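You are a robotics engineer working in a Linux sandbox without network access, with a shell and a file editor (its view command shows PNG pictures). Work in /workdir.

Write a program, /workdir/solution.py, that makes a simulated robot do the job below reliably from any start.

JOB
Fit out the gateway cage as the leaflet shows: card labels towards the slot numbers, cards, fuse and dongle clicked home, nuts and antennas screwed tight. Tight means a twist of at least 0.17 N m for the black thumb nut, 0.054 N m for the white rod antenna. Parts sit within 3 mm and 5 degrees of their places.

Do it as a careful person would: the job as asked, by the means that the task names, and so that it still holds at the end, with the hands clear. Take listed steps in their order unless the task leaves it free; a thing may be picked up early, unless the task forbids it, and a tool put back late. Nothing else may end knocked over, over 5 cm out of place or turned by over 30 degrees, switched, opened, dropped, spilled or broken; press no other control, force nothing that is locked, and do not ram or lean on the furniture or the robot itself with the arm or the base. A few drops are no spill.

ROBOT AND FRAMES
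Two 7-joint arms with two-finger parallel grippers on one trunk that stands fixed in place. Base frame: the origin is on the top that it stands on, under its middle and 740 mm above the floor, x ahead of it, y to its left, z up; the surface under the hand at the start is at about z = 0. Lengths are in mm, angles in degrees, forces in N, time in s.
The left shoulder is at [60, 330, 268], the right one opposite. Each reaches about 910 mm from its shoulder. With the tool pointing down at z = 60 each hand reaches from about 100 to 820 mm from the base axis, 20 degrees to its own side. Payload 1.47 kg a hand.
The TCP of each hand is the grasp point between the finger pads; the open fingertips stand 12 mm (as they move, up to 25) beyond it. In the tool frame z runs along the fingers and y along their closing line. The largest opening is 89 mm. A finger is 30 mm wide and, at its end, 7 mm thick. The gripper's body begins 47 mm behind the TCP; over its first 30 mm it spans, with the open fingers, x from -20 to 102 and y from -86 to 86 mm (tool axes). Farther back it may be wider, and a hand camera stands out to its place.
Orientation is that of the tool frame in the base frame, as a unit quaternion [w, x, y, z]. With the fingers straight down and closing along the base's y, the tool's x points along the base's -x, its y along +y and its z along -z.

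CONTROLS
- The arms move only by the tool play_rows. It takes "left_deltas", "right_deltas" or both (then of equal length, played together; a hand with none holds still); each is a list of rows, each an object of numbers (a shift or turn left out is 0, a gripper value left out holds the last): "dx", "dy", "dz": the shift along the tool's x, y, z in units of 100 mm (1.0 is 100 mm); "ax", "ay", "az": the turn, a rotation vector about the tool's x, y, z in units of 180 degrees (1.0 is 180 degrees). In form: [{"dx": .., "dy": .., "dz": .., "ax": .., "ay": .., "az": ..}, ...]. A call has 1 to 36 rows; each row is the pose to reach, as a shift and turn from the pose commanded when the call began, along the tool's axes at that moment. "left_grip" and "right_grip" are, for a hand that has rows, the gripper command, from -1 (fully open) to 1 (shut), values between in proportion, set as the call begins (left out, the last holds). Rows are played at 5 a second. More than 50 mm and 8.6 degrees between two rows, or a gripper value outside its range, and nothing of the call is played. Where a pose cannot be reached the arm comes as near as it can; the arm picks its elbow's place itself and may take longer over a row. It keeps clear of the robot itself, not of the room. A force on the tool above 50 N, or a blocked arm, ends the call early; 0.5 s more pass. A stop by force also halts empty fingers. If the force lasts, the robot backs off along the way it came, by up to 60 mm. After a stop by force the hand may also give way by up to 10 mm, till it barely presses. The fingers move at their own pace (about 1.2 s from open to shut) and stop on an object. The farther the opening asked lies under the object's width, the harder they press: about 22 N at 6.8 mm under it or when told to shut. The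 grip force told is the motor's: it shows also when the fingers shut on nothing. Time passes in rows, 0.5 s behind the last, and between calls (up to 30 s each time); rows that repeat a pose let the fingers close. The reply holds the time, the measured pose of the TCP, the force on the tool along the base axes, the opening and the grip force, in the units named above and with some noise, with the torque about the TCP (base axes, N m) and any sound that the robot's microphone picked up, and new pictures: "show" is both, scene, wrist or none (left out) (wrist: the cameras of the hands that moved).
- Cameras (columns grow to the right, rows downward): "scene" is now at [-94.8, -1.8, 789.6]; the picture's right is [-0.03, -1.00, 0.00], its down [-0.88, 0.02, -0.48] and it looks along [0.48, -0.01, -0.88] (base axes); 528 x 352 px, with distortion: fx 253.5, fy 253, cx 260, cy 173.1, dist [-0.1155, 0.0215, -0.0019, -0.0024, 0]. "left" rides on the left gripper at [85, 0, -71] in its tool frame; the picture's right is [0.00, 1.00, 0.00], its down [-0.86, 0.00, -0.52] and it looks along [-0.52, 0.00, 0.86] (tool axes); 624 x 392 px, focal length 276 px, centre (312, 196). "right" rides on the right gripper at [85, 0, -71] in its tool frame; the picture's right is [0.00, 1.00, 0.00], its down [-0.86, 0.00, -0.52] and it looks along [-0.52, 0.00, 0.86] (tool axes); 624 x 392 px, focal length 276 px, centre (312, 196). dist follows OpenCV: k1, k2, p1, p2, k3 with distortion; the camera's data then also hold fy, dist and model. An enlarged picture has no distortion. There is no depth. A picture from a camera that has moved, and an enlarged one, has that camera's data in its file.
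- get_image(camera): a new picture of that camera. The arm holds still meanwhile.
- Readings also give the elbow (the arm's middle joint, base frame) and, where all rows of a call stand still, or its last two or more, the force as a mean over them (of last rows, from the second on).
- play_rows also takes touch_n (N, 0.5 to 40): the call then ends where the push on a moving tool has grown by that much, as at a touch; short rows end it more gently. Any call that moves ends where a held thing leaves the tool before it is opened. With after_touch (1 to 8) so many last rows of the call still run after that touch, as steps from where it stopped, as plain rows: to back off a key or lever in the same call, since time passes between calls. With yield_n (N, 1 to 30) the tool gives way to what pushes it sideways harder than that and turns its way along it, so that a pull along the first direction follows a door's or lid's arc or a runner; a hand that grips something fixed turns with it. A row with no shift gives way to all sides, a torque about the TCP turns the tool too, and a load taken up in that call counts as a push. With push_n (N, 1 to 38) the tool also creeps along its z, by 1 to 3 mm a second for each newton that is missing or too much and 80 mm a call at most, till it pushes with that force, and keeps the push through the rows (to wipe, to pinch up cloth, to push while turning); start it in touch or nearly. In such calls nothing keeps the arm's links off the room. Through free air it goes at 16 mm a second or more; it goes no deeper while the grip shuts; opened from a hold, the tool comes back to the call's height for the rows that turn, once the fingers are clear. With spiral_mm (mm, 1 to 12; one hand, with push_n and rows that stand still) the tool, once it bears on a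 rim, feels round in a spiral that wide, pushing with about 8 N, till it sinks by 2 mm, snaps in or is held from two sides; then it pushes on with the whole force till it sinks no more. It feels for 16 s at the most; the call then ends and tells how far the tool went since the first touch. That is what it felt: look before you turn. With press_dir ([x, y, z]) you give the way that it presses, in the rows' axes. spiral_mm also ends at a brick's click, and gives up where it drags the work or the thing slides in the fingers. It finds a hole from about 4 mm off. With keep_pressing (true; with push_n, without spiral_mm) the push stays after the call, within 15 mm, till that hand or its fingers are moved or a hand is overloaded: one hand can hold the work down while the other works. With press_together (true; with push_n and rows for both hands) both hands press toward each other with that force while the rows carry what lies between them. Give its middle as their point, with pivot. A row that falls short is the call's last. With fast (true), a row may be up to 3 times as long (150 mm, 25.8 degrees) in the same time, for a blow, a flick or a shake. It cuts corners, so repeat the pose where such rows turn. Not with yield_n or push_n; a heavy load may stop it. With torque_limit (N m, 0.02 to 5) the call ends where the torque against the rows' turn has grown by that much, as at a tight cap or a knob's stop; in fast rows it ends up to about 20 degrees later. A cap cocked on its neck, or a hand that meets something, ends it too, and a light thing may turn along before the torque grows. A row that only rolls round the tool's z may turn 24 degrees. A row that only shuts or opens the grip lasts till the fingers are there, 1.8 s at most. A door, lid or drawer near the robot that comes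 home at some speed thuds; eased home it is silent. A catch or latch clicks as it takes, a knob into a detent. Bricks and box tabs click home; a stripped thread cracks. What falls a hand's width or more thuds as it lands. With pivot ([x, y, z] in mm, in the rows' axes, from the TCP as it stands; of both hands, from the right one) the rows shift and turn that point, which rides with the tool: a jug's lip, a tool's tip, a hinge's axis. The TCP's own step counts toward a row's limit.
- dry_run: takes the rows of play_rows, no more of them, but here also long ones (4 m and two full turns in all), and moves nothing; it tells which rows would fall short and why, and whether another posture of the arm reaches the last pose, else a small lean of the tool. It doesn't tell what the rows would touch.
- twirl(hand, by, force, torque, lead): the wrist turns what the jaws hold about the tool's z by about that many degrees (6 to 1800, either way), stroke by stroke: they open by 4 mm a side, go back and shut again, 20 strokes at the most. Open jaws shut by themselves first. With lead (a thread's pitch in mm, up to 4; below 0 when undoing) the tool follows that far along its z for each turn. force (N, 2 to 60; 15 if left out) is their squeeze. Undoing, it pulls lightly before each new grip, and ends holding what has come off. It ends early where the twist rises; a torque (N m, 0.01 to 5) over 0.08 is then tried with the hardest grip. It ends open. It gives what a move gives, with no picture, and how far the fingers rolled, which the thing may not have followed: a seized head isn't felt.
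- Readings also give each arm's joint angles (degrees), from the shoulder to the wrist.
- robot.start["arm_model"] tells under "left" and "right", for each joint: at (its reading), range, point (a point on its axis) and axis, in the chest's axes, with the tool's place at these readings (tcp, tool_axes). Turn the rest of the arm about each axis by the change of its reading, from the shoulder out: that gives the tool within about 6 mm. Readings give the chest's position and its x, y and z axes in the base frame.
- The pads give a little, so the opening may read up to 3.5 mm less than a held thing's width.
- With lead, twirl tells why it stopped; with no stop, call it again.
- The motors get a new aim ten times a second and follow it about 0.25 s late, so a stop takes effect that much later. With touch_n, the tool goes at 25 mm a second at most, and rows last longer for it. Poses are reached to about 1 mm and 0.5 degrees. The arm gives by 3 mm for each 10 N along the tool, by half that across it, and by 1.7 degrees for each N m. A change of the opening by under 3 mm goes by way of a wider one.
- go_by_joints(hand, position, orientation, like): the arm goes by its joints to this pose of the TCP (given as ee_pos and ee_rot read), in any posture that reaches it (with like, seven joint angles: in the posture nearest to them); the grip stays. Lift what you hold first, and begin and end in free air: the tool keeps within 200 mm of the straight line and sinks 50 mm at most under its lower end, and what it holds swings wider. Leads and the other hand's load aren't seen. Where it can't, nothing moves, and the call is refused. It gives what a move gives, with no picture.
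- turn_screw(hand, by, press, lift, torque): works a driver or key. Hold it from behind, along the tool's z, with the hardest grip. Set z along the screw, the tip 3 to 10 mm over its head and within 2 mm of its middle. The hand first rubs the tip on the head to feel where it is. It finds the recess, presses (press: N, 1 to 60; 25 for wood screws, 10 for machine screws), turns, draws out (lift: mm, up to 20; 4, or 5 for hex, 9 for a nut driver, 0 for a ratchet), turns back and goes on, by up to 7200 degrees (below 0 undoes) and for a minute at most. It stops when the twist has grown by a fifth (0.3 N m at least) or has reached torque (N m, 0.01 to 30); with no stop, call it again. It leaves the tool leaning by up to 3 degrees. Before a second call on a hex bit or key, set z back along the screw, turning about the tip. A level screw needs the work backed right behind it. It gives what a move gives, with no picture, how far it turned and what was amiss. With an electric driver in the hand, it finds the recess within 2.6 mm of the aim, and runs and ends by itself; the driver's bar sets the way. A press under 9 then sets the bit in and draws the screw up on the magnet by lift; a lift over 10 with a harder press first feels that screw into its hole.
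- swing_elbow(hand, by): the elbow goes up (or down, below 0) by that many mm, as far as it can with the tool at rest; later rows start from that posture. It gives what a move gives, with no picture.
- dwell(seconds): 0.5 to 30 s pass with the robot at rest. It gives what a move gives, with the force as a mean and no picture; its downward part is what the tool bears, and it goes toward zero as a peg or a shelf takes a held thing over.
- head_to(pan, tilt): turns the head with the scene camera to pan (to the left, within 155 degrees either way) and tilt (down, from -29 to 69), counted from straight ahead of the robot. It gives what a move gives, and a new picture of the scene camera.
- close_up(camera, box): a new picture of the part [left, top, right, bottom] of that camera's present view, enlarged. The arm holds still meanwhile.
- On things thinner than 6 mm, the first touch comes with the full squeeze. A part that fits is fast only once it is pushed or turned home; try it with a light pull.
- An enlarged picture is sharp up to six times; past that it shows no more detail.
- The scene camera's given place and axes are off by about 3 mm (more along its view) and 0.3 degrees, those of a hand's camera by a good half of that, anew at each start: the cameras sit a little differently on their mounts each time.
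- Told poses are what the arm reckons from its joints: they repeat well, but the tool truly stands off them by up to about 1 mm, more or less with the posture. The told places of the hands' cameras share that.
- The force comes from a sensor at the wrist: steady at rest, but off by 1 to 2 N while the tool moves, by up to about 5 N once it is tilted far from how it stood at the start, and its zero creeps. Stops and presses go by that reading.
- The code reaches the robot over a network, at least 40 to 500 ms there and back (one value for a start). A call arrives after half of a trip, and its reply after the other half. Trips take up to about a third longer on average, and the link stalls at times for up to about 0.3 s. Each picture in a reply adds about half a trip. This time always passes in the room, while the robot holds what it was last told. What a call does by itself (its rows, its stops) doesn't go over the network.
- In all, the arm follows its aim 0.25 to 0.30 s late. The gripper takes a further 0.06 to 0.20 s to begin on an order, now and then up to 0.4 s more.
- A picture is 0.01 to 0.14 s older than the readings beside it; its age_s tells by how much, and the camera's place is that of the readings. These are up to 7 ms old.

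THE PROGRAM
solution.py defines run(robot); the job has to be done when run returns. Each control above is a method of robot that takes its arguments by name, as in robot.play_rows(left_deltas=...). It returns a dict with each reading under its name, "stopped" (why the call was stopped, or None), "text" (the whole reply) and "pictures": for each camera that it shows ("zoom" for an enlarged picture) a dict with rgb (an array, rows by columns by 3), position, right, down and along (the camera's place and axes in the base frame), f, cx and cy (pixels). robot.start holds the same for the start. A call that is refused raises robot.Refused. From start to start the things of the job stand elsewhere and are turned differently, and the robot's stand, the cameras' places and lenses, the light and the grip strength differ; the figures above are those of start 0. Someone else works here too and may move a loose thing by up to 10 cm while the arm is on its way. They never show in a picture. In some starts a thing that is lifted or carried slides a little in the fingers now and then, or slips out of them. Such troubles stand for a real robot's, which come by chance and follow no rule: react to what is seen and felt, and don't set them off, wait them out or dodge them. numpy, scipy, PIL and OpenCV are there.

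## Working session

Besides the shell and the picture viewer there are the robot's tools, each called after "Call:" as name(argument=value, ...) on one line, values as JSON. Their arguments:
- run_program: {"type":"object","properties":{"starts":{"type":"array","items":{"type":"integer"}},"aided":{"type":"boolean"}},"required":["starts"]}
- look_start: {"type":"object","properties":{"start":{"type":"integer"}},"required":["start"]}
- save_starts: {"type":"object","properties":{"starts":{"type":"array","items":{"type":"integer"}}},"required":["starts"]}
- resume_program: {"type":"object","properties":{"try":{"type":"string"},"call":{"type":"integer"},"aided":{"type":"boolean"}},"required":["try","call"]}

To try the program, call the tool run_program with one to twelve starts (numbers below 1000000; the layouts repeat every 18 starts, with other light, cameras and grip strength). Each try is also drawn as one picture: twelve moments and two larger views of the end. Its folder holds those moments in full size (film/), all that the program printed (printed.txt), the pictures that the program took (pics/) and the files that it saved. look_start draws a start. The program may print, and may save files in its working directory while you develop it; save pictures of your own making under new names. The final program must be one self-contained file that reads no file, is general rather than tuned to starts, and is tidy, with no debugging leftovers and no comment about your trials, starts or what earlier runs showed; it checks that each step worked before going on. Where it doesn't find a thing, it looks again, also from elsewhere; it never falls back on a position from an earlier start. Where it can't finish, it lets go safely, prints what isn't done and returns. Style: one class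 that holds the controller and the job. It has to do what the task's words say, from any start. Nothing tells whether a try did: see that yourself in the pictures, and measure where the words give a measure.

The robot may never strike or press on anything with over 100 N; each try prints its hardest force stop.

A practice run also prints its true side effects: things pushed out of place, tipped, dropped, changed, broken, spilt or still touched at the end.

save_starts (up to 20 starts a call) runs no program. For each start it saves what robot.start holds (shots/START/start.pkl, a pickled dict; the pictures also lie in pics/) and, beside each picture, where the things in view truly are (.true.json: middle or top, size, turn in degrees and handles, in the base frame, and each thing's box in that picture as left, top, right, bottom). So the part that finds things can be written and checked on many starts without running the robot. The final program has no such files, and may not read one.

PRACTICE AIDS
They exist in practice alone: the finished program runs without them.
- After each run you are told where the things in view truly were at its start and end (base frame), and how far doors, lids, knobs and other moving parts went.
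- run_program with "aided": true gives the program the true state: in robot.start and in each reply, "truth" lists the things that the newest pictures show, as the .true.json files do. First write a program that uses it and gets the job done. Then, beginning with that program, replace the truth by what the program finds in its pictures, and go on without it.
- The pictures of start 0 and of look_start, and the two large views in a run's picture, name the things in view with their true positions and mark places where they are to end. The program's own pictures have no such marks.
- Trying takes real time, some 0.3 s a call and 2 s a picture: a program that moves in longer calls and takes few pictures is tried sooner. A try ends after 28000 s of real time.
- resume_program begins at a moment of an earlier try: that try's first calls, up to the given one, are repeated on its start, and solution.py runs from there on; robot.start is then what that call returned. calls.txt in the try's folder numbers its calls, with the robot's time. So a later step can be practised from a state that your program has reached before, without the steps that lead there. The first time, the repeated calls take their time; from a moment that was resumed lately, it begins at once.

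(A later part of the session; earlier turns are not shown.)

```bash
cd /workdir; cat lg.sh; wc -l src/*; cat runs/032_start47/printed.txt | tail -20; tail -5 runs/032_start47/calls.txt
```

```text
#!/bin/bash
# lg.sh RUN [from [to]] : compact log
awk -v a=${2:-0} -v b=${3:-99999} '($1+0>=a && $1+0<=b)' /workdir/runs/$1/log.txt | sed -E 's/ +/ /g; s/\[ /[/g; s/ \]/]/g; s/-?0\. /0 /g; s/\. ([0-9-])/ \1/g; s/-?0\.\]/0]/g; s/\[0 0 0 0 0 0\]//; s/ Tz -?0\.0[0-9]?//; s/\{\}//; s/ \| *$//; s/(left|right)_grip.: (-?[0-9]\.[0-9]{1,2})[0-9]*/g\2/; s/ \. play//' | tr -d "'" | cut -c1-${W:-230}
   191 src/00_head.py
    91 src/05_shapes.py
    62 src/06_things.py
   230 src/07_views.py
   231 src/08_search.py
   112 src/09_grasps.py
    47 src/10_class.py
   251 src/20_motion.py
   212 src/30_looking.py
   312 src/40_handling.py
   215 src/50_fitting.py
  1954 total
not done: antenna of slot 7
2529 4598.1 s close_up
2530 4600.0 s go_by_joints
2531 4601.3 s dwell
2532 4601.6 s close_up
2533 4605.3 s go_by_joints
```

```bash
cd /workdir; ./lg.sh 032_start47 1190 1290 | grep -v REFUSED
```

```text
1190 2448 JUDGE antenna of slot 3 1 merit 0.00 score 0.74 n 155 at [245.8 68.1 116.2] up 1.00 fc 0 moved [-0.1 0.4 0.4 0.3 0.2 0]
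1190 2448 SAY the antenna of slot 3 is fitted
1190 2448 DUMP cpu 173
1190 2448 PART antenna of slot 7
1191 2450 . go_b r [46 -13 14 126 -4 75 59.]  @ [259 -12.4 249.5] F [0.1 -0.3 -0.8] w 20.4 0.0
1192 2452 . go_b r [60 -15 2 141 -13 82 63.]  @ [223.5 -131.8 176.2] F [0 0.4 -1.] w 20.4 0.0
1195 2455 . go_b r [26 -5 -3 134 1 83 105.]  @ [312.5 -216.4 163.4] F [0.3 0.2 -1.2] w 20.4 0.0
1197 2457 JUDGE antenna of slot 7 2 merit 0.78 score 0.85 n 355 at [236 -214.4 35.5] up 1.00 fc 0 moved [-0.2 0.1 -0.2 0.1 -0.3 0]
1197 2457 PICK antenna of slot 7 80 left cost 15 w 12.6 26.6 [0 0 47.] [0 0 -1.] [72.1 29.7 0 103 0.1 47 82.7]
1198 2461 . go_b r [-25 -32 0 72 0 115 60]  @ [261.5 -424 666.3] F [-0.4 -0.2 -1.] w 20.4 0.1
1199 2463 l  {g0.40} @ [280.9 299.3 664.8] F [0.1 0 -0.1] w 26.5 0.0
1200 2464 . go_b l [22 -20 1 77 1 103 57.]  @ [379.3 190.3 605.3] F [-0.3 0.2 0.2] w 26.5 0.0
1201 2467 . go_b l [71 23 1 98 0 59 83.]  @ [237.5 -213.7 160.4] F [-0.5 0 0.3] w 26.5 0.1
1202 2471 l [-1.3 -0.2 50.8 0.1 0.2 0.1] {touch_n: 8} @ [234.5 -214.2 109.8] F [-0.4 0 0.1] w 26.5 0.0
1204 2472 JUDGE antenna of slot 7 3 merit 0.70 score 0.82 n 530 at [236 -214.5 35.7] up 1.00 fc 0 moved [0 0 0.2 0.1 -0.2 0]
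1204 2472 JUDGE antenna of slot 7 1 merit 0.54 score 0.89 n 175 at [235.8 -214.8 35.8] up 1.00 fc 0 moved [-0.1 0.1 0.1 -0.1 -0.2 0]
1205 2474 l [1 1 7.8 0.5 0.2 0.1] {touch_n: 8} @ [236 -215.2 102.2] F [-0.3 -0.2 0.2] w 26.5 0.1
1206 2477 l [-0.3 -0.3 27.3 0.1 -0.2 -0.3] {touch_n: 5} @ [235.7 -215 74.4] F [-0.5 0 0] w 26.5 0.0
1207 2478 l [0.1 -0.1 -0.5 0 -0.2 0]  @ [235.7 -215.1 74.6] F [-0.4 0.1 0.1] w 26.5 0.1
1208 2480 l  {g1.0} @ [235.8 -215.1 74.5] F [-0.1 0.1 -0.2] w 12.7 27.6
1209 2482 l [0 -0.1 -10 0 0 0] {touch_n: 10} @ [235.7 -214.6 85.] F [-0.3 0.1 0] w 12.7 27.9
1210 2484 l [0 0.3 -29.5 0 0 0] {touch_n: 20} @ [235.9 -214.8 114.4] F [-0.2 0.1 -0.1] w 12.7 28.0
1211 2486 l [-0.1 -0.7 -81 0 0 0]  @ [235.9 -215.1 195.4] F [0 0.1 0.1] w 12.7 27.7
1213 2487 HOLD antenna of slot 7 score 0.88 n 129 fc 0 [0 0.5 -0.3 0.1 -0.2 0]
1214 2490 . go_b l [43 -14 1 137 0 57 115.]  @ [342.1 63.5 195.9] F [-0.4 0.1 0] w 12.7 27.7
1216 2491 HOLD antenna of slot 7 score 0.84 n 142 fc 0 [0 0.1 0.1 0 0.1 0]
1218 2493 JUDGE cage 1 merit 0.60 score 0.68 n 2521 at [246.5 27.6 51.7] up 1.00 fc 0 moved [-0.4 -0.3 0.2 0 0 0]
1219 2495 l [-0.2 -0.5 30.5 0 0 0] {touch_n: 6} @ [341.4 63 164.4] F [-0.4 0.1 0.1] w 12.7 27.8
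1221 2497 HOLD antenna of slot 7 score 0.84 n 130 fc 0 [0 -0.4 -0.4 0.2 0 0]
1223 2498 JUDGE cage 1 merit 0.59 score 0.68 n 2177 at [246 27.4 51.8] up 1.00 fc 0 moved [-0.5 -0.2 0.3 0 0 0]
1224 2500 l [-0.5 -0.6 -0.1 -0.1 0 0] {touch_n: 6} @ [340.7 62.1 164.7] F [-0.5 0.1 0.2] w 12.7 27.7
1225 2502 l [0 0 12.8 0 0 0] {touch_n: 4} @ [340.9 62.6 158.4] F [0 0.3 0.3] w 12.7 27.7 | row 7 (left hand): TOUCH 
1225 2502 OFF [0 -0.2 4.5 0.1 -0.1 0]
1226 2520 l  {push_n: 8, spiral_mm: 3.5} @ [343 67.3 157.8] F [-11.9 -4.9 9.9] w 12.7 28.0 | [the left tool went since the first touch: [2.0, 4.8, -0.5]]
1226 2520 OFF [1.1 -5.8 3.9 -0.3 -0.2 0]
1227 2521 l  {push_n: 2} @ [342.7 67.5 157.8] F [-8.2 -8.8 0.8] w 12.7 27.6
1227 2521 OFF [1.3 -5.9 3.9 -0.4 -0.1 0]
1228 2524 l  {g0.53} @ [342.5 66.9 158.] F [-0.2 0.2 0.1] w 20.4 0.0
1229 2525 l [0 0 -25 0 0 0]  @ [347 70.9 182.3] F [0 -0.1 0.3] w 20.4 0.1
1230 2527 . go_b l [62 11 0 98 -16 95 91.]  @ [322 -16.1 259.2] F [-0.8 -0.4 -0.1] w 20.4 0.1 Tz -0.11
1233 2532 . go_b l [50 -30 1 139 -7 61 145.]  @ [309.8 64.3 280.2] F [-0.3 0.2 0.1] w 20.4 0.0
1235 2533 JUDGE antenna of slot 7 2 merit 0.71 score 0.78 n 352 at [342.5 67.2 119.6] up 1.00 fc 0 moved [0.5 1 0 0.4 -0.3 0]
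1235 2533 PICK antenna of slot 7 80 left cost 13 w 12.6 26.6 [0 0 47.] [0 0 -1.] [42.9 -10.4 0 140.2 0.1 50.5 128.1]
1236 2540 l  {g0.40} @ [309.8 64.3 280.1] F [-0.5 0.1 0.2] w 26.5 0.0
1237 2541 . go_b l [44 -15 -1 134 0 61 128.]  @ [343.7 67.2 219.] F [-0.5 0.4 0.1] w 26.5 0.2
1238 2543 l [-0.3 -0.6 25.3 -0.1 0.1 -0.2] {touch_n: 8} @ [341.8 66.6 193.4] F [-0.5 0.2 -0.2] w 26.5 0.0
1240 2544 JUDGE antenna of slot 7 3 merit 0.65 score 0.79 n 529 at [342.6 67.1 119.9] up 1.00 fc 0 moved [-0.3 0.1 0.3 0 0.1 0]
1240 2544 JUDGE antenna of slot 7 1 merit 0.54 score 0.87 n 177 at [342.7 66.9 120] up 1.00 fc 0 moved [-0.2 0.2 0.1 0.2 0.1 0]
1241 2546 l [0.5 1.2 7.4 0.1 -0.4 0.4] {touch_n: 8} @ [343.5 67.2 185.7] F [-0.2 0.2 0.1] w 26.5 0.1
1242 2548 l [-0.4 -0.4 26.6 0.1 -0.4 -0.2] {touch_n: 5} @ [342.5 67.5 159.5] F [-0.3 0.3 0.2] w 26.5 0.0
1243 2550 l [-0.5 0.5 0.4 -0.1 0.2 -0.2]  @ [343.6 66.6 158.7] F [-0.4 0.2 0.1] w 26.5 0.1
1244 2551 l  {g1.0} @ [343.1 66.7 158.6] F [-2.4 0.2 0.2] w 12.7 28.0
1244 2551 SAY the antenna of slot 7 didnt stay on its thread
1245 2553 l [-0.2 -0.4 -36.8 0 0 0]  @ [339.4 67.8 191.7] F [-3.6 -1.1 -17.1] w 13.6 27.7
1246 2558 . go_b l [46 19 2 99 -1 63 -11.]  @ [431.9 -81.9 188.3] F [-4.3 2 -16.8] w 12.7 27.5
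1247 2560 l [2.5 0.5 107.8 0 0 0] {touch_n: 5} @ [435.5 -85 181.4] F [0.1 -0.1 -13.4] w 12.7 28.0 | row 4 (left hand): TOUCH 
1248 2561 l  {g0.53} @ [436.5 -85.8 182.5] F [0.2 -0.4 1.8] w 20.9 0.7
1249 2563 l [0 0 -35 0 0 0]  @ [436 -85.3 216.4] F [-0.2 0.4 -0.1] w 20.4 0.1
1249 2563 DUMP cpu 182
1249 2563 PART antenna of slot 7
1250 2565 . go_b l [8 -32 0 72 0 115 -12.]  @ [280.9 299.2 664.8] F [0.2 0.1 0.1] w 20.4 0.0
1251 2567 . go_b r [24 -13 0 123 8 67 111.]  @ [436.2 -135.4 282.4] F [-0.1 0.2 -0.9] w 20.4 0.2
1254 2571 . go_b r [45 32 1 67 -19 107 67.]  @ [476.3 -20 270.2] F [-0.1 0.3 -1.5] w 20.4 0.1
1256 2572 JUDGE antenna of slot 7 2 merit 0.79 score 0.82 n 356 at [446.5 -90.6 126.9] up 1.00 fc 0 moved [10.1 -7.1 -15.9 -1 3.2 133.5]
1256 2572 PICK antenna of slot 7 80 left cost 14 w 12.6 26.6 [0 0 47.] [0 0 -1.] [46.9 20.8 0 100.8 1.6 56.4 -30.4]
1257 2580 . go_b r [-25 -32 0 72 0 115 60]  @ [262 -424.3 665.6] F [-0.1 0.3 -1.3] w 20.4 0.0
1258 2581 l  {g0.40} @ [280.8 299.3 664.8] F [0.5 0.2 0.3] w 26.5 0.1
1259 2584 . go_b l [45 17 2 96 1 65 -30]  @ [446.7 -86.8 226.3] F [-0.5 0.3 -0.1] w 26.5 0.0
1260 2587 l [-0.6 0.8 25.3 0 -0.2 0] {touch_n: 8} @ [446.2 -87.9 200.6] F [-0.5 0.1 0.1] w 26.5 0.0
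1262 2588 JUDGE antenna of slot 7 3 merit 0.74 score 0.84 n 534 at [446.4 -90.6 127.] up 1.00 fc 0 moved [0 0 0 -0.1 0.1 0]
1262 2588 JUDGE antenna of slot 7 1 merit 0.56 score 0.90 n 178 at [446.3 -90.6 127.] up 1.00 fc 0 moved [0 0.1 0.1 -0.1 0 0]
1263 2590 l [-0.4 0.4 7.5 0.5 0.3 0] {touch_n: 8} @ [445.2 -88.2 193.1] F [-0.4 0 0.3] w 26.5 0.2
1264 2592 l [-0.1 -0.4 27 -0.3 0.2 0] {touch_n: 5} @ [445.7 -89.1 166.6] F [-0.7 0.2 0.2] w 26.5 0.0
1265 2594 l [0 -0.3 0.5 0.2 -0.1 0]  @ [445.6 -89 165.6] F [-0.4 0.2 -0.2] w 26.5 0.1
1266 2595 l  {g1.0} @ [445.7 -89.1 165.8] F [0.1 0.3 0.4] w 12.7 27.7
1267 2597 l [0.4 -0.1 -10 0 0 0] {touch_n: 10} @ [444.6 -88.1 166.8] F [1.5 1.5 -5.] w 13.2 27.7 | row 5 (left hand): TOUCH 
1268 2600 l [2.4 -1.2 -38.9 -0.2 0.5 0] {touch_n: 20} @ [441.5 -88.3 197.2] F [-3.7 1.8 -17.8] w 14.0 28.4
1270 2601 HOLD antenna of slot 7 score 0.75 n 150 fc 0 [0 -0.1 -0.5 4.3 5 -1.1]
1271 2604 SAY the antenna of slot 7 slipped out of the fingers
1271 2604 DUMP cpu 188
1271 2604 PART antenna of slot 7
1272 2605 . go_b l [36 4 -3 108 15 79 -28.]  @ [410.5 40.8 245.7] F [-0.6 0.1 0] w 0.0 22.9
1275 2610 . go_b l [25 -28 1 141 25 62 47.]  @ [349.5 105.7 262.9] F [0 0.3 0] w 0.0 22.6
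1277 2611 JUDGE antenna of slot 7 2 merit 0.18 score 0.35 n 284 at [338.7 39.7 95.4] up -0.02 fc 0 moved [3.9 -15.2 19 5.1 -127.1 -125.6]
1278 2616 . go_b l [8 -32 0 72 0 115 47.]  @ [281 298.9 665.3] F [-0.2 0.2 -0.1] w 0.0 22.7
1279 2618 . go_b r [41 -16 2 135 -15 50 52.]  @ [401.6 -59.7 246.3] F [-0.1 0.3 -0.9] w 20.4 0.1
1281 2620 . go_b r [55 -31 2 146 -16 56 65.]  @ [292 -60.3 247.2] F [0.5 1.1 -1.2] w 20.4 0.0
1283 2622 . go_b r [74 -25 3 138 -16 72 112.]  @ [190.1 -29.8 247.8] F [0.2 0.6 -1.4] w 20.4 0.0
1285 2626 . go_b r [-25 -32 0 72 0 115 60]  @ [262.5 -424 665.8] F [-0.1 0.4 -1.2] w 20.4 0.1
1286 2628 . go_b l [74 -23 3 137 -16 72 113.]  @ [189.6 19.4 246.8] F [-0.6 0.1 0.3] w 0.0 23.0
1288 2630 . go_b l [60 -16 1 131 -18 66 99.]  @ [300.5 19.9 247.2] F [-0.8 0 0] w 0.0 22.6
1290 2632 . go_b l [54 -4 -5 120 -19 62 88.]  @ [410.6 20.3 246.9] F [-0.4 0.2 0] w 0.0 23.1
```

```bash
cd /workdir; cat src/50_fitting.py
```

```text
    # ------------------------------------------------------------ fitting the parts

    def nearest_seat(self, thing):
        """A thing's seat, turned the way that is nearest to how the thing now stands."""
        seat = self.seat_of(thing)
        if thing.kind in ROUND:
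            local = levelled(inv(seat) @ thing.pose)
            return seat @ shift(*-local[:2, 3]) @ local
        seats = seat @ like_turns(thing.kind)
        return seats[apart(thing.pose, seats)[1].argmin()]

    def in_line(self, thing):
        """Whether a thing is already on its way into its seat."""
        error = untwist(inv(self.nearest_seat(thing)) @ thing.pose)
        return norm(error[:2]) < 3 and np.degrees(norm(error[3:])) < 5 and -4 < error[Z] < thing.entry - 1

    def on_thread(self, thing):
        return thing.kind in TIGHT and self.in_line(thing)

    def height(self, hand):
        """How high the held thing stands over its seat."""
        held = self.held[hand]
        return (inv(self.seat_of(held.thing)) @ self.tool(hand) @ held.mount)[Z, 3]

    def tool_for(self, hand, height):
        """The tool's pose that holds the thing at a height over its seat."""
        held = self.held[hand]
        held.thing.pose = self.tool(hand) @ held.mount
        return self.nearest_seat(held.thing) @ shift(z=height) @ inv(held.mount)

    def lower(self, hand, height, **options):
        """Takes the held thing straight to a height over its seat."""
        return self.glide(hand, shift(z=height - self.height(hand)) @ self.tool(hand), **options)

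    def press(self, hand, force, **options):
        """Presses straight down."""
        return self.play(hand, np.zeros((4, 6)), push_n=force, press_dir=(-self.tool(hand)[Z, :3]).tolist(), **options)

    def sight_cage(self, hand):
        """Sees anew, past the held thing, where the cage stands."""
        view, held = self.view_thing(hand, self.cage), self.held[hand]
        view.blockers = joined([view.blockers, moved(self.tool(hand) @ held.mount, grown(held.thing.shape.solid, 1))])
        result = self.judge(self.cage, [view], (3, 3, 0.2, 0.05, 0.05, 3), (2, 1, 0.5, 0.25))
        self.cage_moved = result.score < 0.35
        if self.cage_moved:
            raise RuntimeError("the cage isn't where it was")
        self.cage.pose = levelled(result.pose)

    def carry_over(self, hand):
        """Carries the held thing to high over its seat."""
        held = self.held[hand]
        tools = self.seat_of(held.thing) @ like_turns(held.thing.kind) @ inv(held.mount)
        room = gap(hands_at(tools, held.width, 8), self.surroundings(), 4)
        tools, room = tools[room > 0], room[room > 0]
        lift = np.maximum(CRUISE - lowest_point(moved(tools, self.load_boxes(hand))), held.thing.entry + 20)
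        self.park(OTHER[hand])
        self.rise(hand)
        if not self.take_up(self.options(hand, np.stack([shift(z=lift) @ tools, tools], 1), 10 * (4 - room))):
            raise RuntimeError(f"there is no way to the seat of the {held.thing.name}")

    def line_up(self, hand):
        """Brings the held thing to just over its seat, by sight."""
        entry = self.held[hand].thing.entry
        self.carry_over(hand)
        for _ in range(5):
            self.check_hold(hand)
            self.sight_cage(hand)
            goal = self.tool_for(hand, entry + 4)
            distance, angle = apart(self.tool(hand), goal)
            if angle > 20:
                self.carry_over(hand)
            elif max(distance, angle) > 1.5:
                self.insist(self.glide(hand, goal, pace=8, touch_n=6))
            else:
                self.settle(hand, goal)
                return
        raise RuntimeError(f"the {self.held[hand].thing.name} couldn't be lined up")

    def enter(self, hand):
        """Lowers the held thing into its guides, or onto its stud, feeling for the way if it meets a rim."""
        thing = self.held[hand].thing
        thing.clicked = False
        self.lower(hand, thing.entry - 9, pace=1.5, touch_n=4)
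        if self.height(hand) > thing.entry - (7 if thing.entry > 20 else 3):
            self.press(hand, 8, spiral_mm=3.5)
        if self.height(hand) > thing.entry - (7 if thing.entry > 20 else 1):
            raise RuntimeError(f"the {thing.name} didn't find its way in")

    def push_home(self, hand):
        """Presses the held thing into its seat, harder each time till it has clicked and lies on it."""
        thing = self.held[hand].thing
        self.lower(hand, 0, pace=4, touch_n=7)
        for force in (6, 12, 17, 22, 26, 30, 36):
            self.press(hand, force)
            home = self.height(hand) < 2 and (thing.kind in UNLATCHED or thing.clicked and force > 15)
            if home:
                break
        self.press(hand, 1)
        if not (home or thing.clicked):
            raise RuntimeError(f"the {thing.name} didn't go home")
        self.let_go(hand, 25)

    def screw_tight(self, hand):
        """Runs the thing that stands on its thread down, and turns it tight."""
        self.press(hand, 3)
        held, self.held[hand] = self.held[hand], None
        thing, needed = held.thing, TIGHT[held.thing.kind]
        for _ in range(6):
            seated = self.call("twirl", hand=hand, by=1800, lead=PITCH[thing.kind], torque=1.4 * needed)["stopped"]
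            too_low = max((self.seat_of(thing) - self.tool(hand) @ held.mount)[Z, 3], 0)
            self.glide(hand, shift(z=too_low) @ self.tool(hand) @ turn(Z, -45 if seated else 0))
            thing.pose = self.tool(hand) @ held.mount
            tight = seated and self.last_turn(hand, 1.5 * needed) > 1.1 * needed
            self.grip(hand, held.width + 8)
            if tight:
                break
        self.draw_back(hand, 25)
        if not tight:
            raise RuntimeError(f"the {thing.name} didn't come tight")

    def last_turn(self, hand, enough):
        """Grips and turns on in small steps till the twist is steadily enough; gives the greatest steady twist."""
        idle, twists, steady = self.state[hand + "_torque"][Z], [0.0] * 4, 0.0
        self.grip(hand, 0)
        while steady < enough and len(twists) < 21:
            twists.append(self.glide(hand, self.tool(hand) @ turn(Z, 3), rest=2)[hand + "_torque"][Z] - idle)
            steady = max(steady, np.median(twists[-5:]))
        return steady

    def confirm(self, hand, thing):
        """Sees that a thing sits in its place; from then on it is part of the cage."""
        self.rise(hand)
        view = self.view_thing(hand, thing, 25)
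        thing.pose = seat = self.nearest_seat(thing)
        result = self.judge(thing, [view], (1, 1, 3, 1, 1, 1), (2, 1, 0.5, 0.3))
        distance, angle = apart(seat, result.pose)
        if result.score < 0.3 or distance > 2.5 or angle > 4:
            raise RuntimeError(f"the {thing.name} doesn't sit in its place")
        self.cage.shape = combined(self.cage.shape, thing.shape, inv(self.cage.pose) @ seat)
        thing.pose, thing.fitted = None, True

    def pick_up(self, thing):
        """Finds and grasps a thing, clearing other parts out of its way; gives the hand."""
        views = self.locate(thing)
        for room, other in self.neighbours(thing, 6):
            if room < 0 and middle_of(other)[Z] > middle_of(thing)[Z] and self.move_aside(other):
                views = self.locate(thing)
        hand = self.grasp(thing, views)
        if not hand:
            any(self.move_aside(other) for room, other in self.neighbours(thing, 0) if room < 25)
            raise RuntimeError(f"there was no way to grasp the {thing.name}")
        return hand

    def fit_part(self, thing):
        thing.tries += 1
        if self.cage_moved or thing.tries % 4 == 0:
            self.search_table()
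        hand = self.pick_up(thing)
        if not self.in_line(thing):
            self.lift(hand)
            if not self.ready_to_fit(hand):
                hand = self.hand_over(hand)
            self.line_up(hand)
            self.enter(hand)
            if thing.kind in TIGHT:
                self.press(hand, 2)
                self.let_go(hand, 25)
                self.rise(hand)
                hand = self.pick_up(thing)
                if not self.on_thread(thing):
                    raise RuntimeError(f"the {thing.name} didn't stay on its thread")
        if thing.kind in TIGHT:
            self.screw_tight(hand)
        else:
            self.push_home(hand)
        self.confirm(hand, thing)

    def free_hands(self):
        """After a mishap: lifts both hands and puts down what they hold, at the worst right where it is."""
        for unload in (self.put_down, self.put_down, self.set_down):
            for hand in sorted(HANDS, key=lambda hand: self.held[hand] is not None):
                try:
                    if unload != self.set_down:
                        self.rise(hand)
                    if self.held[hand]:
                        unload(hand)
                except (RuntimeError, self.robot.Refused) as trouble:
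                    self.say(trouble)

    def persist(self, action, *arguments):
        """Tries an action till it goes through; tells whether it did."""
        for _ in range(ATTEMPTS):
            try:
                action(*arguments)
                return True
            except (RuntimeError, self.robot.Refused) as trouble:
                self.say(trouble)
                self.free_hands()
        return False

    def work(self):
        if self.persist(self.take_stock):
            for thing in self.steps:
                if not (thing.fitted or self.persist(self.fit_part, thing)):
                    break
                self.say(f"the {thing.name} is fitted")
        for hand in HANDS:
            self.persist(self.park, hand)
        missing = [thing.name for thing in self.steps if not thing.fitted]
        self.say("not done: " + ", ".join(missing) if missing else "the cage is fitted out")


def run(robot):
    CageFitter(robot).work()
```

```bash
cd /workdir; cat src/06_things.py src/10_class.py src/20_motion.py
```

```text
SLOTS = -51.0 + 24 * np.arange(7)
CAGE_TOP = 78.0
STUDS = ((-114.5, -47.0), (114.5, -47.0))
SOCKET_Y = 40.0
SIDES = (-1, 1)
GUIDES = [(-111.5, -104), (-64.2, -54.1), (96.1, 111.5)] + [(x + 3.1, x + 20.9) for x in SLOTS[:-1]]
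CAGE = model(4, *[block("metal", (s * 111.5, s * 118.3), 61.5, (2.9, CAGE_TOP)) for s in SIDES],
             *[block("metal", 111.5, (s * 50.6, s * 58.2), (2.9, CAGE_TOP)) for s in SIDES],
             *[rod("metal", 2.4, (CAGE_TOP, 101.6), *stud) for stud in STUDS],
             block("metal", 111.5, 61.1, (1.5, 2.9)), block("green", (-64.9, 106.9), 44.6, (9, 10.4)),
             *[block("red", span, (s * 46.3, s * 50.6), (77.9, CAGE_TOP), solid=False)
               for s in SIDES for span in GUIDES],
             *[block("white", (x + s * 1.55, x + s * 4.25), 38.8, (16.5, 16.6), solid=False)
               for s in SIDES for x in SLOTS])


def card(colour, board, *fittings):
    """A card; its origin is the middle of the underside of its plate, its label is towards -y."""
    return model(2, block(colour, 11.5, 55.9, (0, 2.4)), block(colour, 6.2, 15, (0, 20), rounded=2),
                 block(board, 0.8, 50, (-68.1, 0)), block("gold", (0.85, 0.9), 35.7, (-67.7, -62), solid=False),
                 *fittings)


AERIAL_SOCKET = (rod("gold", 4.8, (2.4, 5.5), y=SOCKET_Y), rod("gold", 2.8, (4, 10.8), y=SOCKET_Y),
                 rod("gold", 1.9, (11, 12.5), y=SOCKET_Y))
SHAPES = {
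    "cage": CAGE,
    "tray": model(6, *[block("grey", (s * 117.5, s * 120), 125, (0, 9)) for s in SIDES],
                  *[block("grey", 120, (s * 122.5, s * 125), (0, 9)) for s in SIDES],
                  block("grey", 117.5, 122.5, (0, 4)),
                  *[block("grey", 93.3, wall, (4, 34)) for wall in ((-2, 5.7), (98.7, 106.5))]),
    "fan": model(2, block("metal", 11.5, 56, (0, 2.4)), block("metal", 6.1, 15, (0, 19.8), rounded=2),
                 block("black", 10.6, 49.9, (-68, 0))),
    "filter": model(2, block("white", 4.6, 15, (-4, 20), rounded=1.5), block("white", 4.6, 50, (-68, -0.5))),
    "red card": card("red", "green", rod("black", 6.9, (2.4, 12.3), y=SOCKET_Y)),
    "green card": card("green", "green", *[rod("white", 1.65, (2.4, 3), x, y, solid=False)
                                           for x in (-4, 4) for y in (28, 36, 44)]),
    "yellow card": card("yellow", "olive", *AERIAL_SOCKET),
    "black card": card("black", "blue", block("white", 4.6, (SOCKET_Y - 8.3, SOCKET_Y + 8.3), (2.4, 11.5))),
    "blue card": card("blue", "blue", block("white", 8, (32, 46), (2.4, 3.4))),
    "orange card": card("orange", "olive", *AERIAL_SOCKET),
    "lock bar": model(2, block("metal", 121.7, 7.2, (0, 8.6)),
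                      *[rod("metal", 2.7, (8.5, 8.6), x, solid=False) for x, _ in STUDS]),
    "nut": model(1.5, rod("black", 11.85, (5, 18)), rod("black", 3.3, (17.9, 18), solid=False), rod("black", 7.3, (0, 5))),
    "fuse": model(1.5, rod("brown", 7, (11.1, 32.8)), rod("brown", 6, (33, 34)), rod("metal", 3, (0.4, 11))),
    "dongle": model(1.5, block("purple", 4.5, 9, (9.2, 44), rounded=1.5), block("metal", 2.3, 6, (0, 9.2))),
    "antenna": model(1.5, rod("white", 6.3, (10, 61.8)), rod("white", 5, (62, 64)), rod("gold", 6.3, (0.6, 10))),
}
LEAFLET = model(8, block("white", (0, 308), 210, (-3, 0)), block(None, (60, 308), 210, (-40, -3)))
LEAFLET_SLOPE = 54.0
ROUND = ("nut", "fuse", "antenna")
LEVEL = ("cage", "tray")
UNLATCHED = ("fan", "filter", "lock bar")
SMALL = ("dongle",) + ROUND
TIGHT = {"nut": 0.17, "antenna": 0.054}
PITCH = {"nut": 0.8, "antenna": 0.7}
# How high over its seat a part first meets it; cards, fan and filter have the depth of the cage.
ENTRY = {"lock bar": 21.2, "nut": 12.6, "fuse": 10.0, "dongle": 9.1, "antenna": 7.0}
CAGE_DEPTH = 68.1
HANDLE_WIDTH = 12.4


# ---------------------------------------------------------------- the job

PLATES = CAGE_TOP + 2.4
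STANDOFF = 35.0             # from where the fingers go straight in to a grasp
HANDOVER, REGRASP = 35, 200  # what a handover, and putting down to grasp anew, cost beside a posture's strain
SURE = 0.5                  # the merit of a fit that needs no closer look
FAIR, FAIR_IF_SMALL = 0.33, 0.44  # merits that count as found in a close look
HEAVIEST = 2.0              # N; a card that pulls harder on the hand is caught on something
ATTEMPTS = 11


class CageFitter:
    def __init__(self, robot):
        self.robot, self.state, self.random = robot, dict(robot.start), np.random.default_rng(0)
        self.arms, self.held, self.things = {}, dict.fromkeys(HANDS), []
        for hand in HANDS:
            arm = robot.start["arm_model"][hand]
            sign = np.sign(arm["axis"][0][Z])
            self.arms[hand] = Record(shoulder=np.add(arm["point"][0], robot.start["chest position"]),
                                     limits=np.array(arm["range"]), signs=np.array([sign, 1] * 3 + [sign]),
                                     camera_error=np.eye(4), gains=None)
        self.room, self.table, self.cage_moved = None, None, False
        self.cage = self.add("cage")
        self.trays = [self.add("tray") for _ in range(2)]
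        self.steps = self.leaflet_steps()

    def add(self, kind, seat=None, name=None):
        """Adds a thing to look for; seat is its place in the cage's frame."""
        self.things.append(Record(kind=kind, name=name or kind, shape=SHAPES[kind], seat=seat, pose=None,
                                  entry=ENTRY.get(kind, CAGE_DEPTH), facing=0.0, tries=0, failed=[],
                                  lifted=False, clicked=False, fitted=False))
        return self.things[-1]

    def leaflet_steps(self):
        cards = ((2, "green"), (1, "red"), (4, "black"), (3, "yellow"), (7, "orange"), (6, "blue"), (5, "green"))
        slots = dict(enumerate(SLOTS, 1))
        return [self.add("fan", shift(-77, 0, CAGE_TOP)), self.add("filter", shift(-97, 0, CAGE_TOP)),
                *[self.add(f"{colour} card", shift(slots[n], 0, CAGE_TOP), f"{colour} card of slot {n}") for n, colour in cards],
                self.add("lock bar", shift(0, STUDS[0][Y], PLATES + 0.3)),
                *[self.add("nut", shift(*stud, PLATES + 8.7), f"nut {n}") for n, stud in enumerate(STUDS, 1)],
                self.add("fuse", shift(slots[1], SOCKET_Y, PLATES)), self.add("dongle", shift(slots[4], SOCKET_Y, PLATES)),
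                *[self.add("antenna", shift(slots[n], SOCKET_Y, CAGE_TOP + 5.5), f"antenna of slot {n}") for n in (3, 7)]]

    def say(self, text):
        print(f"{self.state['time']:6.0f} s  {text}")

    # ------------------------------------------------------------ controller

    def call(self, control, **arguments):
        """Calls a control, keeps its readings and notices when a held thing clicks or is gone."""
        reply = getattr(self.robot, control)(**arguments)
        self.state = {**self.state, **reply}
        for hand, held in self.held.items():
            if held and "snap" in str(reply.get("heard")):
                held.thing.clicked = True
            if held and self.opening(hand) < EMPTY:
                self.held[hand], thing = None, held.thing
                fall = shift(z=-np.arange(0, 400, 2)) @ self.tool(hand) @ held.mount
                thing.pose = fall[np.argmax(gap(moved(fall, thing.shape.opaque), self.surroundings(thing)) < -1)]
                raise RuntimeError(f"the {thing.name} slipped out of the fingers")
        return reply

    def tool(self, hand):
        w, x, y, z = self.state[hand + "_ee_rot"]
        pose = shift(*self.state[hand + "_ee_pos"])
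        pose[:3, :3] = Rotation.from_quat([x, y, z, w]).as_matrix()
        return pose

    def joints(self, hand):
        return np.array(self.state[hand + "_joint angles"], float)

    def opening(self, hand):
        return float(np.clip(self.state[hand + "_gripper_width"], 0, WIDE_OPEN))

    def force(self, hand):
        return np.array(self.state[hand + "_wrist_force"], float)

    def play(self, hand, steps, opening=None, **options):
        """Plays steps (shift, rotation vector in radians) from the commanded pose."""
        scale = [100, 100, 100, np.pi, np.pi, np.pi]
        options[hand + "_deltas"] = [dict(zip(("dx", "dy", "dz", "ax", "ay", "az"), step.tolist()))
                                     for step in np.asarray(steps) / scale]
        if opening is not None:
            options[hand + "_grip"] = float(np.clip(1 - 2 * opening / WIDE_OPEN, -1, 1))
        return self.call("play_rows", **options)

    def glide(self, hand, goal, pace=35.0, rest=0, **options):
        """Moves the tool in a straight line, pace mm a row, then stands still for rest rows."""
        step = untwist(inv(self.tool(hand)) @ goal)
        count = max(1, np.ceil(norm(step[:3]) / pace), np.ceil(np.degrees(norm(step[3:])) / 7))
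        count = int(min(count, 36 - rest))
        shares = np.minimum(np.arange(1, count + rest + 1) / count, 1)
        return self.play(hand, shares[:, None] * step, **options)

    def settle(self, hand, goal):
        """Takes out what is left of the way to a pose in free air."""
        for _ in range(2):
            if max(apart(self.tool(hand), goal)) > 0.6:
                self.glide(hand, self.tool(hand) @ twist(0.7 * untwist(inv(self.tool(hand)) @ goal)), rest=1, touch_n=6)

    def insist(self, reply):
        if reply["stopped"]:
            raise RuntimeError(f"a move was stopped: {reply['stopped']}")

    def grip(self, hand, opening):
        return self.play(hand, np.zeros((2, 6)), opening)

    # ------------------------------------------------------------ arm postures and paths

    def link_poses(self, hand, joints):
        """Poses of the seven links and of the tool."""
        arm = self.arms[hand]
        pose, poses = shift(*arm.shoulder), []
        for i, axis in enumerate(JOINT_AXES):
            pose = pose @ shift(*JOINT_OFFSETS[i]) @ turn(axis, arm.signs[i] * joints[..., i])
            poses.append(pose)
        return poses + [pose @ FLANGE_TO_TCP]

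    def postures(self, hand, goals):
        """Joint angles and their strain for tool poses, for several elbow places and both ways of the wrist."""
        arm = self.arms[hand]
        swivel = np.radians([0, *np.outer([15, 35, 60, 90, 20, 30, 42, 55, 70, 85], SIDES).flat])
        flip = np.repeat([1, -1], [9, 12])
        flange = (goals @ inv(FLANGE_TO_TCP))[..., None, :3, :]
        upper, fore, (out, _, up) = JOINT_OFFSETS[2] + JOINT_OFFSETS[3], JOINT_OFFSETS[4], JOINT_OFFSETS[6]
        straight = np.arctan2(upper[X], upper[Z]) - np.arctan2(fore[X], fore[Z])
        hub = flange[..., 3] - up * flange[..., Z] - arm.shoulder + np.zeros((len(swivel), 3))
        wrist = hub
        for _ in range(12):
            bend = (dot(wrist, wrist) - upper @ upper - fore @ fore) / (2 * norm(upper) * norm(fore))
            q4 = np.arccos(np.clip(bend, -1, 1)) + straight
            ahead = upper[X] + fore[X] * np.cos(q4) + fore[Z] * np.sin(q4)
            above = upper[Z] - fore[X] * np.sin(q4) + fore[Z] * np.cos(q4)
            level = wrist[..., X] ** 2 + wrist[..., Y] ** 2 - (ahead * np.sin(swivel)) ** 2
            radius = np.sqrt(np.maximum(level, 0))
            q1 = np.arctan2(wrist[..., Y], wrist[..., X]) - np.arctan2(ahead * np.sin(swivel), radius)
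            q2 = np.arctan2(radius, wrist[..., Z]) - np.arctan2(ahead * np.cos(swivel), above)
            rows = [flange[..., i, :3] for i in (X, Y, Z)]
            for axis, angle in zip(JOINT_AXES, (q1, q2, swivel, q4)):
                i, j, cos, sin = (axis + 1) % 3, (axis + 2) % 3, np.cos(angle)[..., None], np.sin(angle)[..., None]
                rows[i], rows[j] = cos * rows[i] + sin * rows[j], cos * rows[j] - sin * rows[i]
            q7 = np.arctan2(flip * rows[Z][..., Y], -flip * rows[Z][..., X])
            offset = np.cos(q7)[..., None] * flange[..., X] - np.sin(q7)[..., None] * flange[..., Y]
            miss = hub - out * offset - wrist
            wrist = wrist + 0.8 * miss
        q5 = np.arctan2(flip * rows[Y][..., Z], flip * rows[X][..., Z])
        q6 = flip * np.arccos(np.clip(rows[Z][..., Z], -1, 1))
        joints = np.degrees(np.stack(np.broadcast_arrays(q1, q2, swivel, q4, q5, q6, q7), -1)) * arm.signs
        joints = (joints + 180) % 360 - 180
        spare = np.minimum(joints - arm.limits[:, 0], arm.limits[:, 1] - joints).min(-1)
        strain = (20 * swivel ** 2 + 0.02 * np.maximum(35 - spare, 0) ** 2 + 2 * q5 ** 2
                  + 0.03 * np.maximum(joints[..., 3] - 140, 0) ** 2
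                  + 150 * np.maximum(0.6 - abs(np.sin(q6)), 0) ** 2)
        usable = ((norm(miss) < 1) & (level > 60 ** 2) & (spare > 7) & (abs(np.sin(q6)) > 0.25)
                  & (abs(joints[..., 0]) < 150) & (joints[..., 3] > 40))
        return joints, np.where(usable, strain, np.inf)

    def load_boxes(self, hand):
        """The hand with what it holds, in the tool's frame."""
        held = self.held[hand]
        own = hand_boxes(self.opening(hand))
        return joined([own, moved(held.mount, held.thing.shape.solid)]) if held else own

    def arm_boxes(self, hand, joints=None, load=None):
        """Boxes of the links and of the loaded hand, as they stand now unless told otherwise."""
        poses = self.link_poses(hand, self.joints(hand) if joints is None else joints)
        return (joined([moved(pose, link) for pose, link in zip(poses, LINKS[hand])]),
                moved(poses[-1], self.load_boxes(hand) if load is None else load))

    def surroundings(self, *without, part="solid"):
        """Boxes of the room, the robot's stand and every known thing that no hand holds."""
        skipped = list(without) + [held.thing for held in self.held.values() if held]
        return joined([self.room] + [moved(thing.pose, getattr(thing.shape, part)) for thing in self.things
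                                     if thing.pose is not None and not any(thing is s for s in skipped)])

    def leeway(self, hand, joints, load, obstacles):
        """Room to spare for the links and for the loaded hand in each posture."""
        links, tool = self.arm_boxes(hand, joints, load)
        for_links = np.minimum(gap(links[:, 2:], obstacles), gap(links[:, 7:], links[:, :3]) + 10) - 12
        return for_links, np.minimum(gap(tool, obstacles), gap(tool, links[:, :7]) - 5)

    def airspace(self, hand, other_joints=None):
        """What an arm keeps clear of on its way: the room, the other arm and all that may stand on the table."""
        return joined([self.surroundings(), CLUTTER, *self.arm_boxes(OTHER[hand], other_joints)])

    def options(self, hand, chains, penalty=0.0, load=None, obstacles=None, most=1500):
        """Yields, best first, the chains of tool poses that the arm can follow in one posture.

        The hand has to be in free air at a chain's first pose, the links at all of them.
        Unless obstacles are given, the other arm is taken to be parked.
        """
        load = self.load_boxes(hand) if load is None else load
        obstacles = self.airspace(hand, PARKED[OTHER[hand]]) if obstacles is None else obstacles
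        joints, strain = self.postures(hand, chains)
        for k in range(1, chains.shape[1]):
            steps = sum(abs(joints[:, k - 1, :, None, i] - joints[:, k, None, :, i]) for i in (0, 2, 4, 6))
            rows, nearest = np.arange(len(chains))[:, None], (steps + strain[:, k, None]).argmin(-1)
            joints[:, k], strain[:, k] = joints[rows, k, nearest], strain[rows, k, nearest]
        way = abs(joints[:, 0] - self.joints(hand)).max(-1)
        cost = strain.max(1) + 0.04 * way + np.reshape(penalty, (-1, 1))
        cost[(abs(np.diff(joints, axis=1)) > 70).any((1, 3))] = np.inf
        order = np.argsort(cost, axis=None)[:min(np.isfinite(cost).sum(), most)]
        for first in range(0, len(order), 30):
            chain, branch = np.unravel_index(order[first:first + 30], cost.shape)
            tried = joints[chain, :, branch]
            for_links, for_hand = (room.reshape(tried.shape[:2]) for room in
                                   self.leeway(hand, tried.reshape(-1, 7), load, obstacles))
            for k in np.flatnonzero((for_links.min(1) > 0) & (for_hand[:, 0] > 5)):
                yield Record(hand=hand, index=chain[k], poses=chains[chain[k]], joints=tried[k],
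                             cost=cost[chain[k], branch[k]])

    def route(self, hand, goal):
        """Postures on a free way to the goal posture, each reached by plain joint motion, or None."""
        start, load, obstacles = self.joints(hand), self.load_boxes(hand), self.airspace(hand)
        ends = np.array([start, goal])
        ends_links, ends_hand = self.leeway(hand, ends, load, obstacles)

        def free(a, b):
            joints = np.linspace(a, b, int(abs(a - b).max() / 3) + 3)
            path = self.link_poses(hand, joints)[-1][:, :3, 3]
            if (norm(path - np.linspace(path[0], path[-1], len(path))).max() > 180
                    or path[:, Z].min() < min(path[0, Z], path[-1, Z]) - 40):
                return False
            for_links, for_hand = self.leeway(hand, joints, load, obstacles)
            from_ends = abs(joints[:, None] - ends).max(-1)
            return ((for_links > np.minimum((ends_links - 4 + 0.1 * from_ends).min(1), 0)).all()
                    and (for_hand > np.minimum((np.minimum(ends_hand - 3, 6) + 0.3 * from_ends).min(1), 20)).all())

        if free(start, goal):
            return [goal]
        lifted, strain = self.postures(hand, shift(z=np.array([50, 110, 180]))[:, None] @ self.link_poses(hand, ends)[-1])
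        nearest = np.argmin(abs(lifted - ends[:, None]).sum(-1) + strain, -1)
        lifted = np.take_along_axis(lifted, nearest[..., None, None], 2).reshape(-1, 7)
        line = np.linspace(start, goal, 5)
        raised = np.vstack([line + share * (PARKED[hand] - line) * [0, 1, 1, 1, 1, 1, 0] for share in (0.15, 0.35, 0.7)])
        blends = self.random.dirichlet([1, 1, 0.8], 40) @ np.array([start, goal, PARKED[hand]])
        blends[10:] += self.random.normal(0, 15, (30, 7))
        limits = self.arms[hand].limits + [6, -6]
        nodes = np.vstack([ends, np.clip(np.vstack([lifted, raised, PARKED[hand], blends]), *limits.T)])
        usable = np.minimum(*self.leeway(hand, nodes, load, obstacles)) > 2
        nodes = nodes[usable | (np.arange(len(nodes)) < 2)]
        lengths, checked = norm(nodes[:, None] - nodes) + 40, set()
        for _ in range(500):
            before = dijkstra(lengths, indices=0, return_predecessors=True)[1]
            if before[1] < 0:
                break
            path = [1]
            while path[0]:
                path.insert(0, before[path[0]])
            for leg in zip(path, path[1:]):
                if leg not in checked and not free(*nodes[list(leg)]):
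                    lengths[leg] = lengths[leg[::-1]] = np.inf
                    break
                checked.add(leg)
            else:
                return list(nodes[path[1:]])
        return None

    def swing(self, hand, goal, splits=5):
        """Turns the joints evenly into a posture, by halves where that is refused; tells whether they got there."""
        pose = self.link_poses(hand, goal)[-1]
        x, y, z, w = Rotation.from_matrix(pose[:3, :3]).as_quat().tolist()
        try:
            self.insist(self.call("go_by_joints", hand=hand, position=pose[:3, 3].tolist(),
                                  orientation=[w, x, y, z], like=goal.tolist()))
        except self.robot.Refused:
            return splits > 0 and all(self.swing(hand, half, splits - 1) for half in ((self.joints(hand) + goal) / 2, goal))
        return True

    def travel(self, hand, goal):
        """Brings the arm into a posture through free air; tells whether there was a way."""
        route = self.route(hand, goal)
        return route is not None and all(self.swing(hand, joints) for joints in route)

    def take_up(self, options):
        """Travels to the start of the best of the options that there is a way to, and gives it, or None."""
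        for option in itertools.islice(options, 0, 40, 8):
            if self.travel(option.hand, option.joints[0]):
                return option
        return None

    def park(self, hand):
        """Takes an arm out of the way, the other one first if that blocks it."""
        def retire(arm):
            self.rise(arm)
            return self.travel(arm, np.append(PARKED[arm][:6], np.clip(self.joints(arm)[6], -60, 60)))

        parked = abs(self.joints(hand) - PARKED[hand])[:6].max() < 8
        if not (parked or retire(hand) or retire(OTHER[hand]) and retire(hand)):
            raise RuntimeError(f"the {hand} arm can't get out of the way")

    def rise(self, hand):
        """Lifts the hand and its load straight up, over all that stands on the table."""
        missing = CRUISE - lowest_point(moved(self.tool(hand), self.load_boxes(hand)))
        if missing > 12:
            self.insist(self.glide(hand, shift(z=missing) @ self.tool(hand), pace=15))
```

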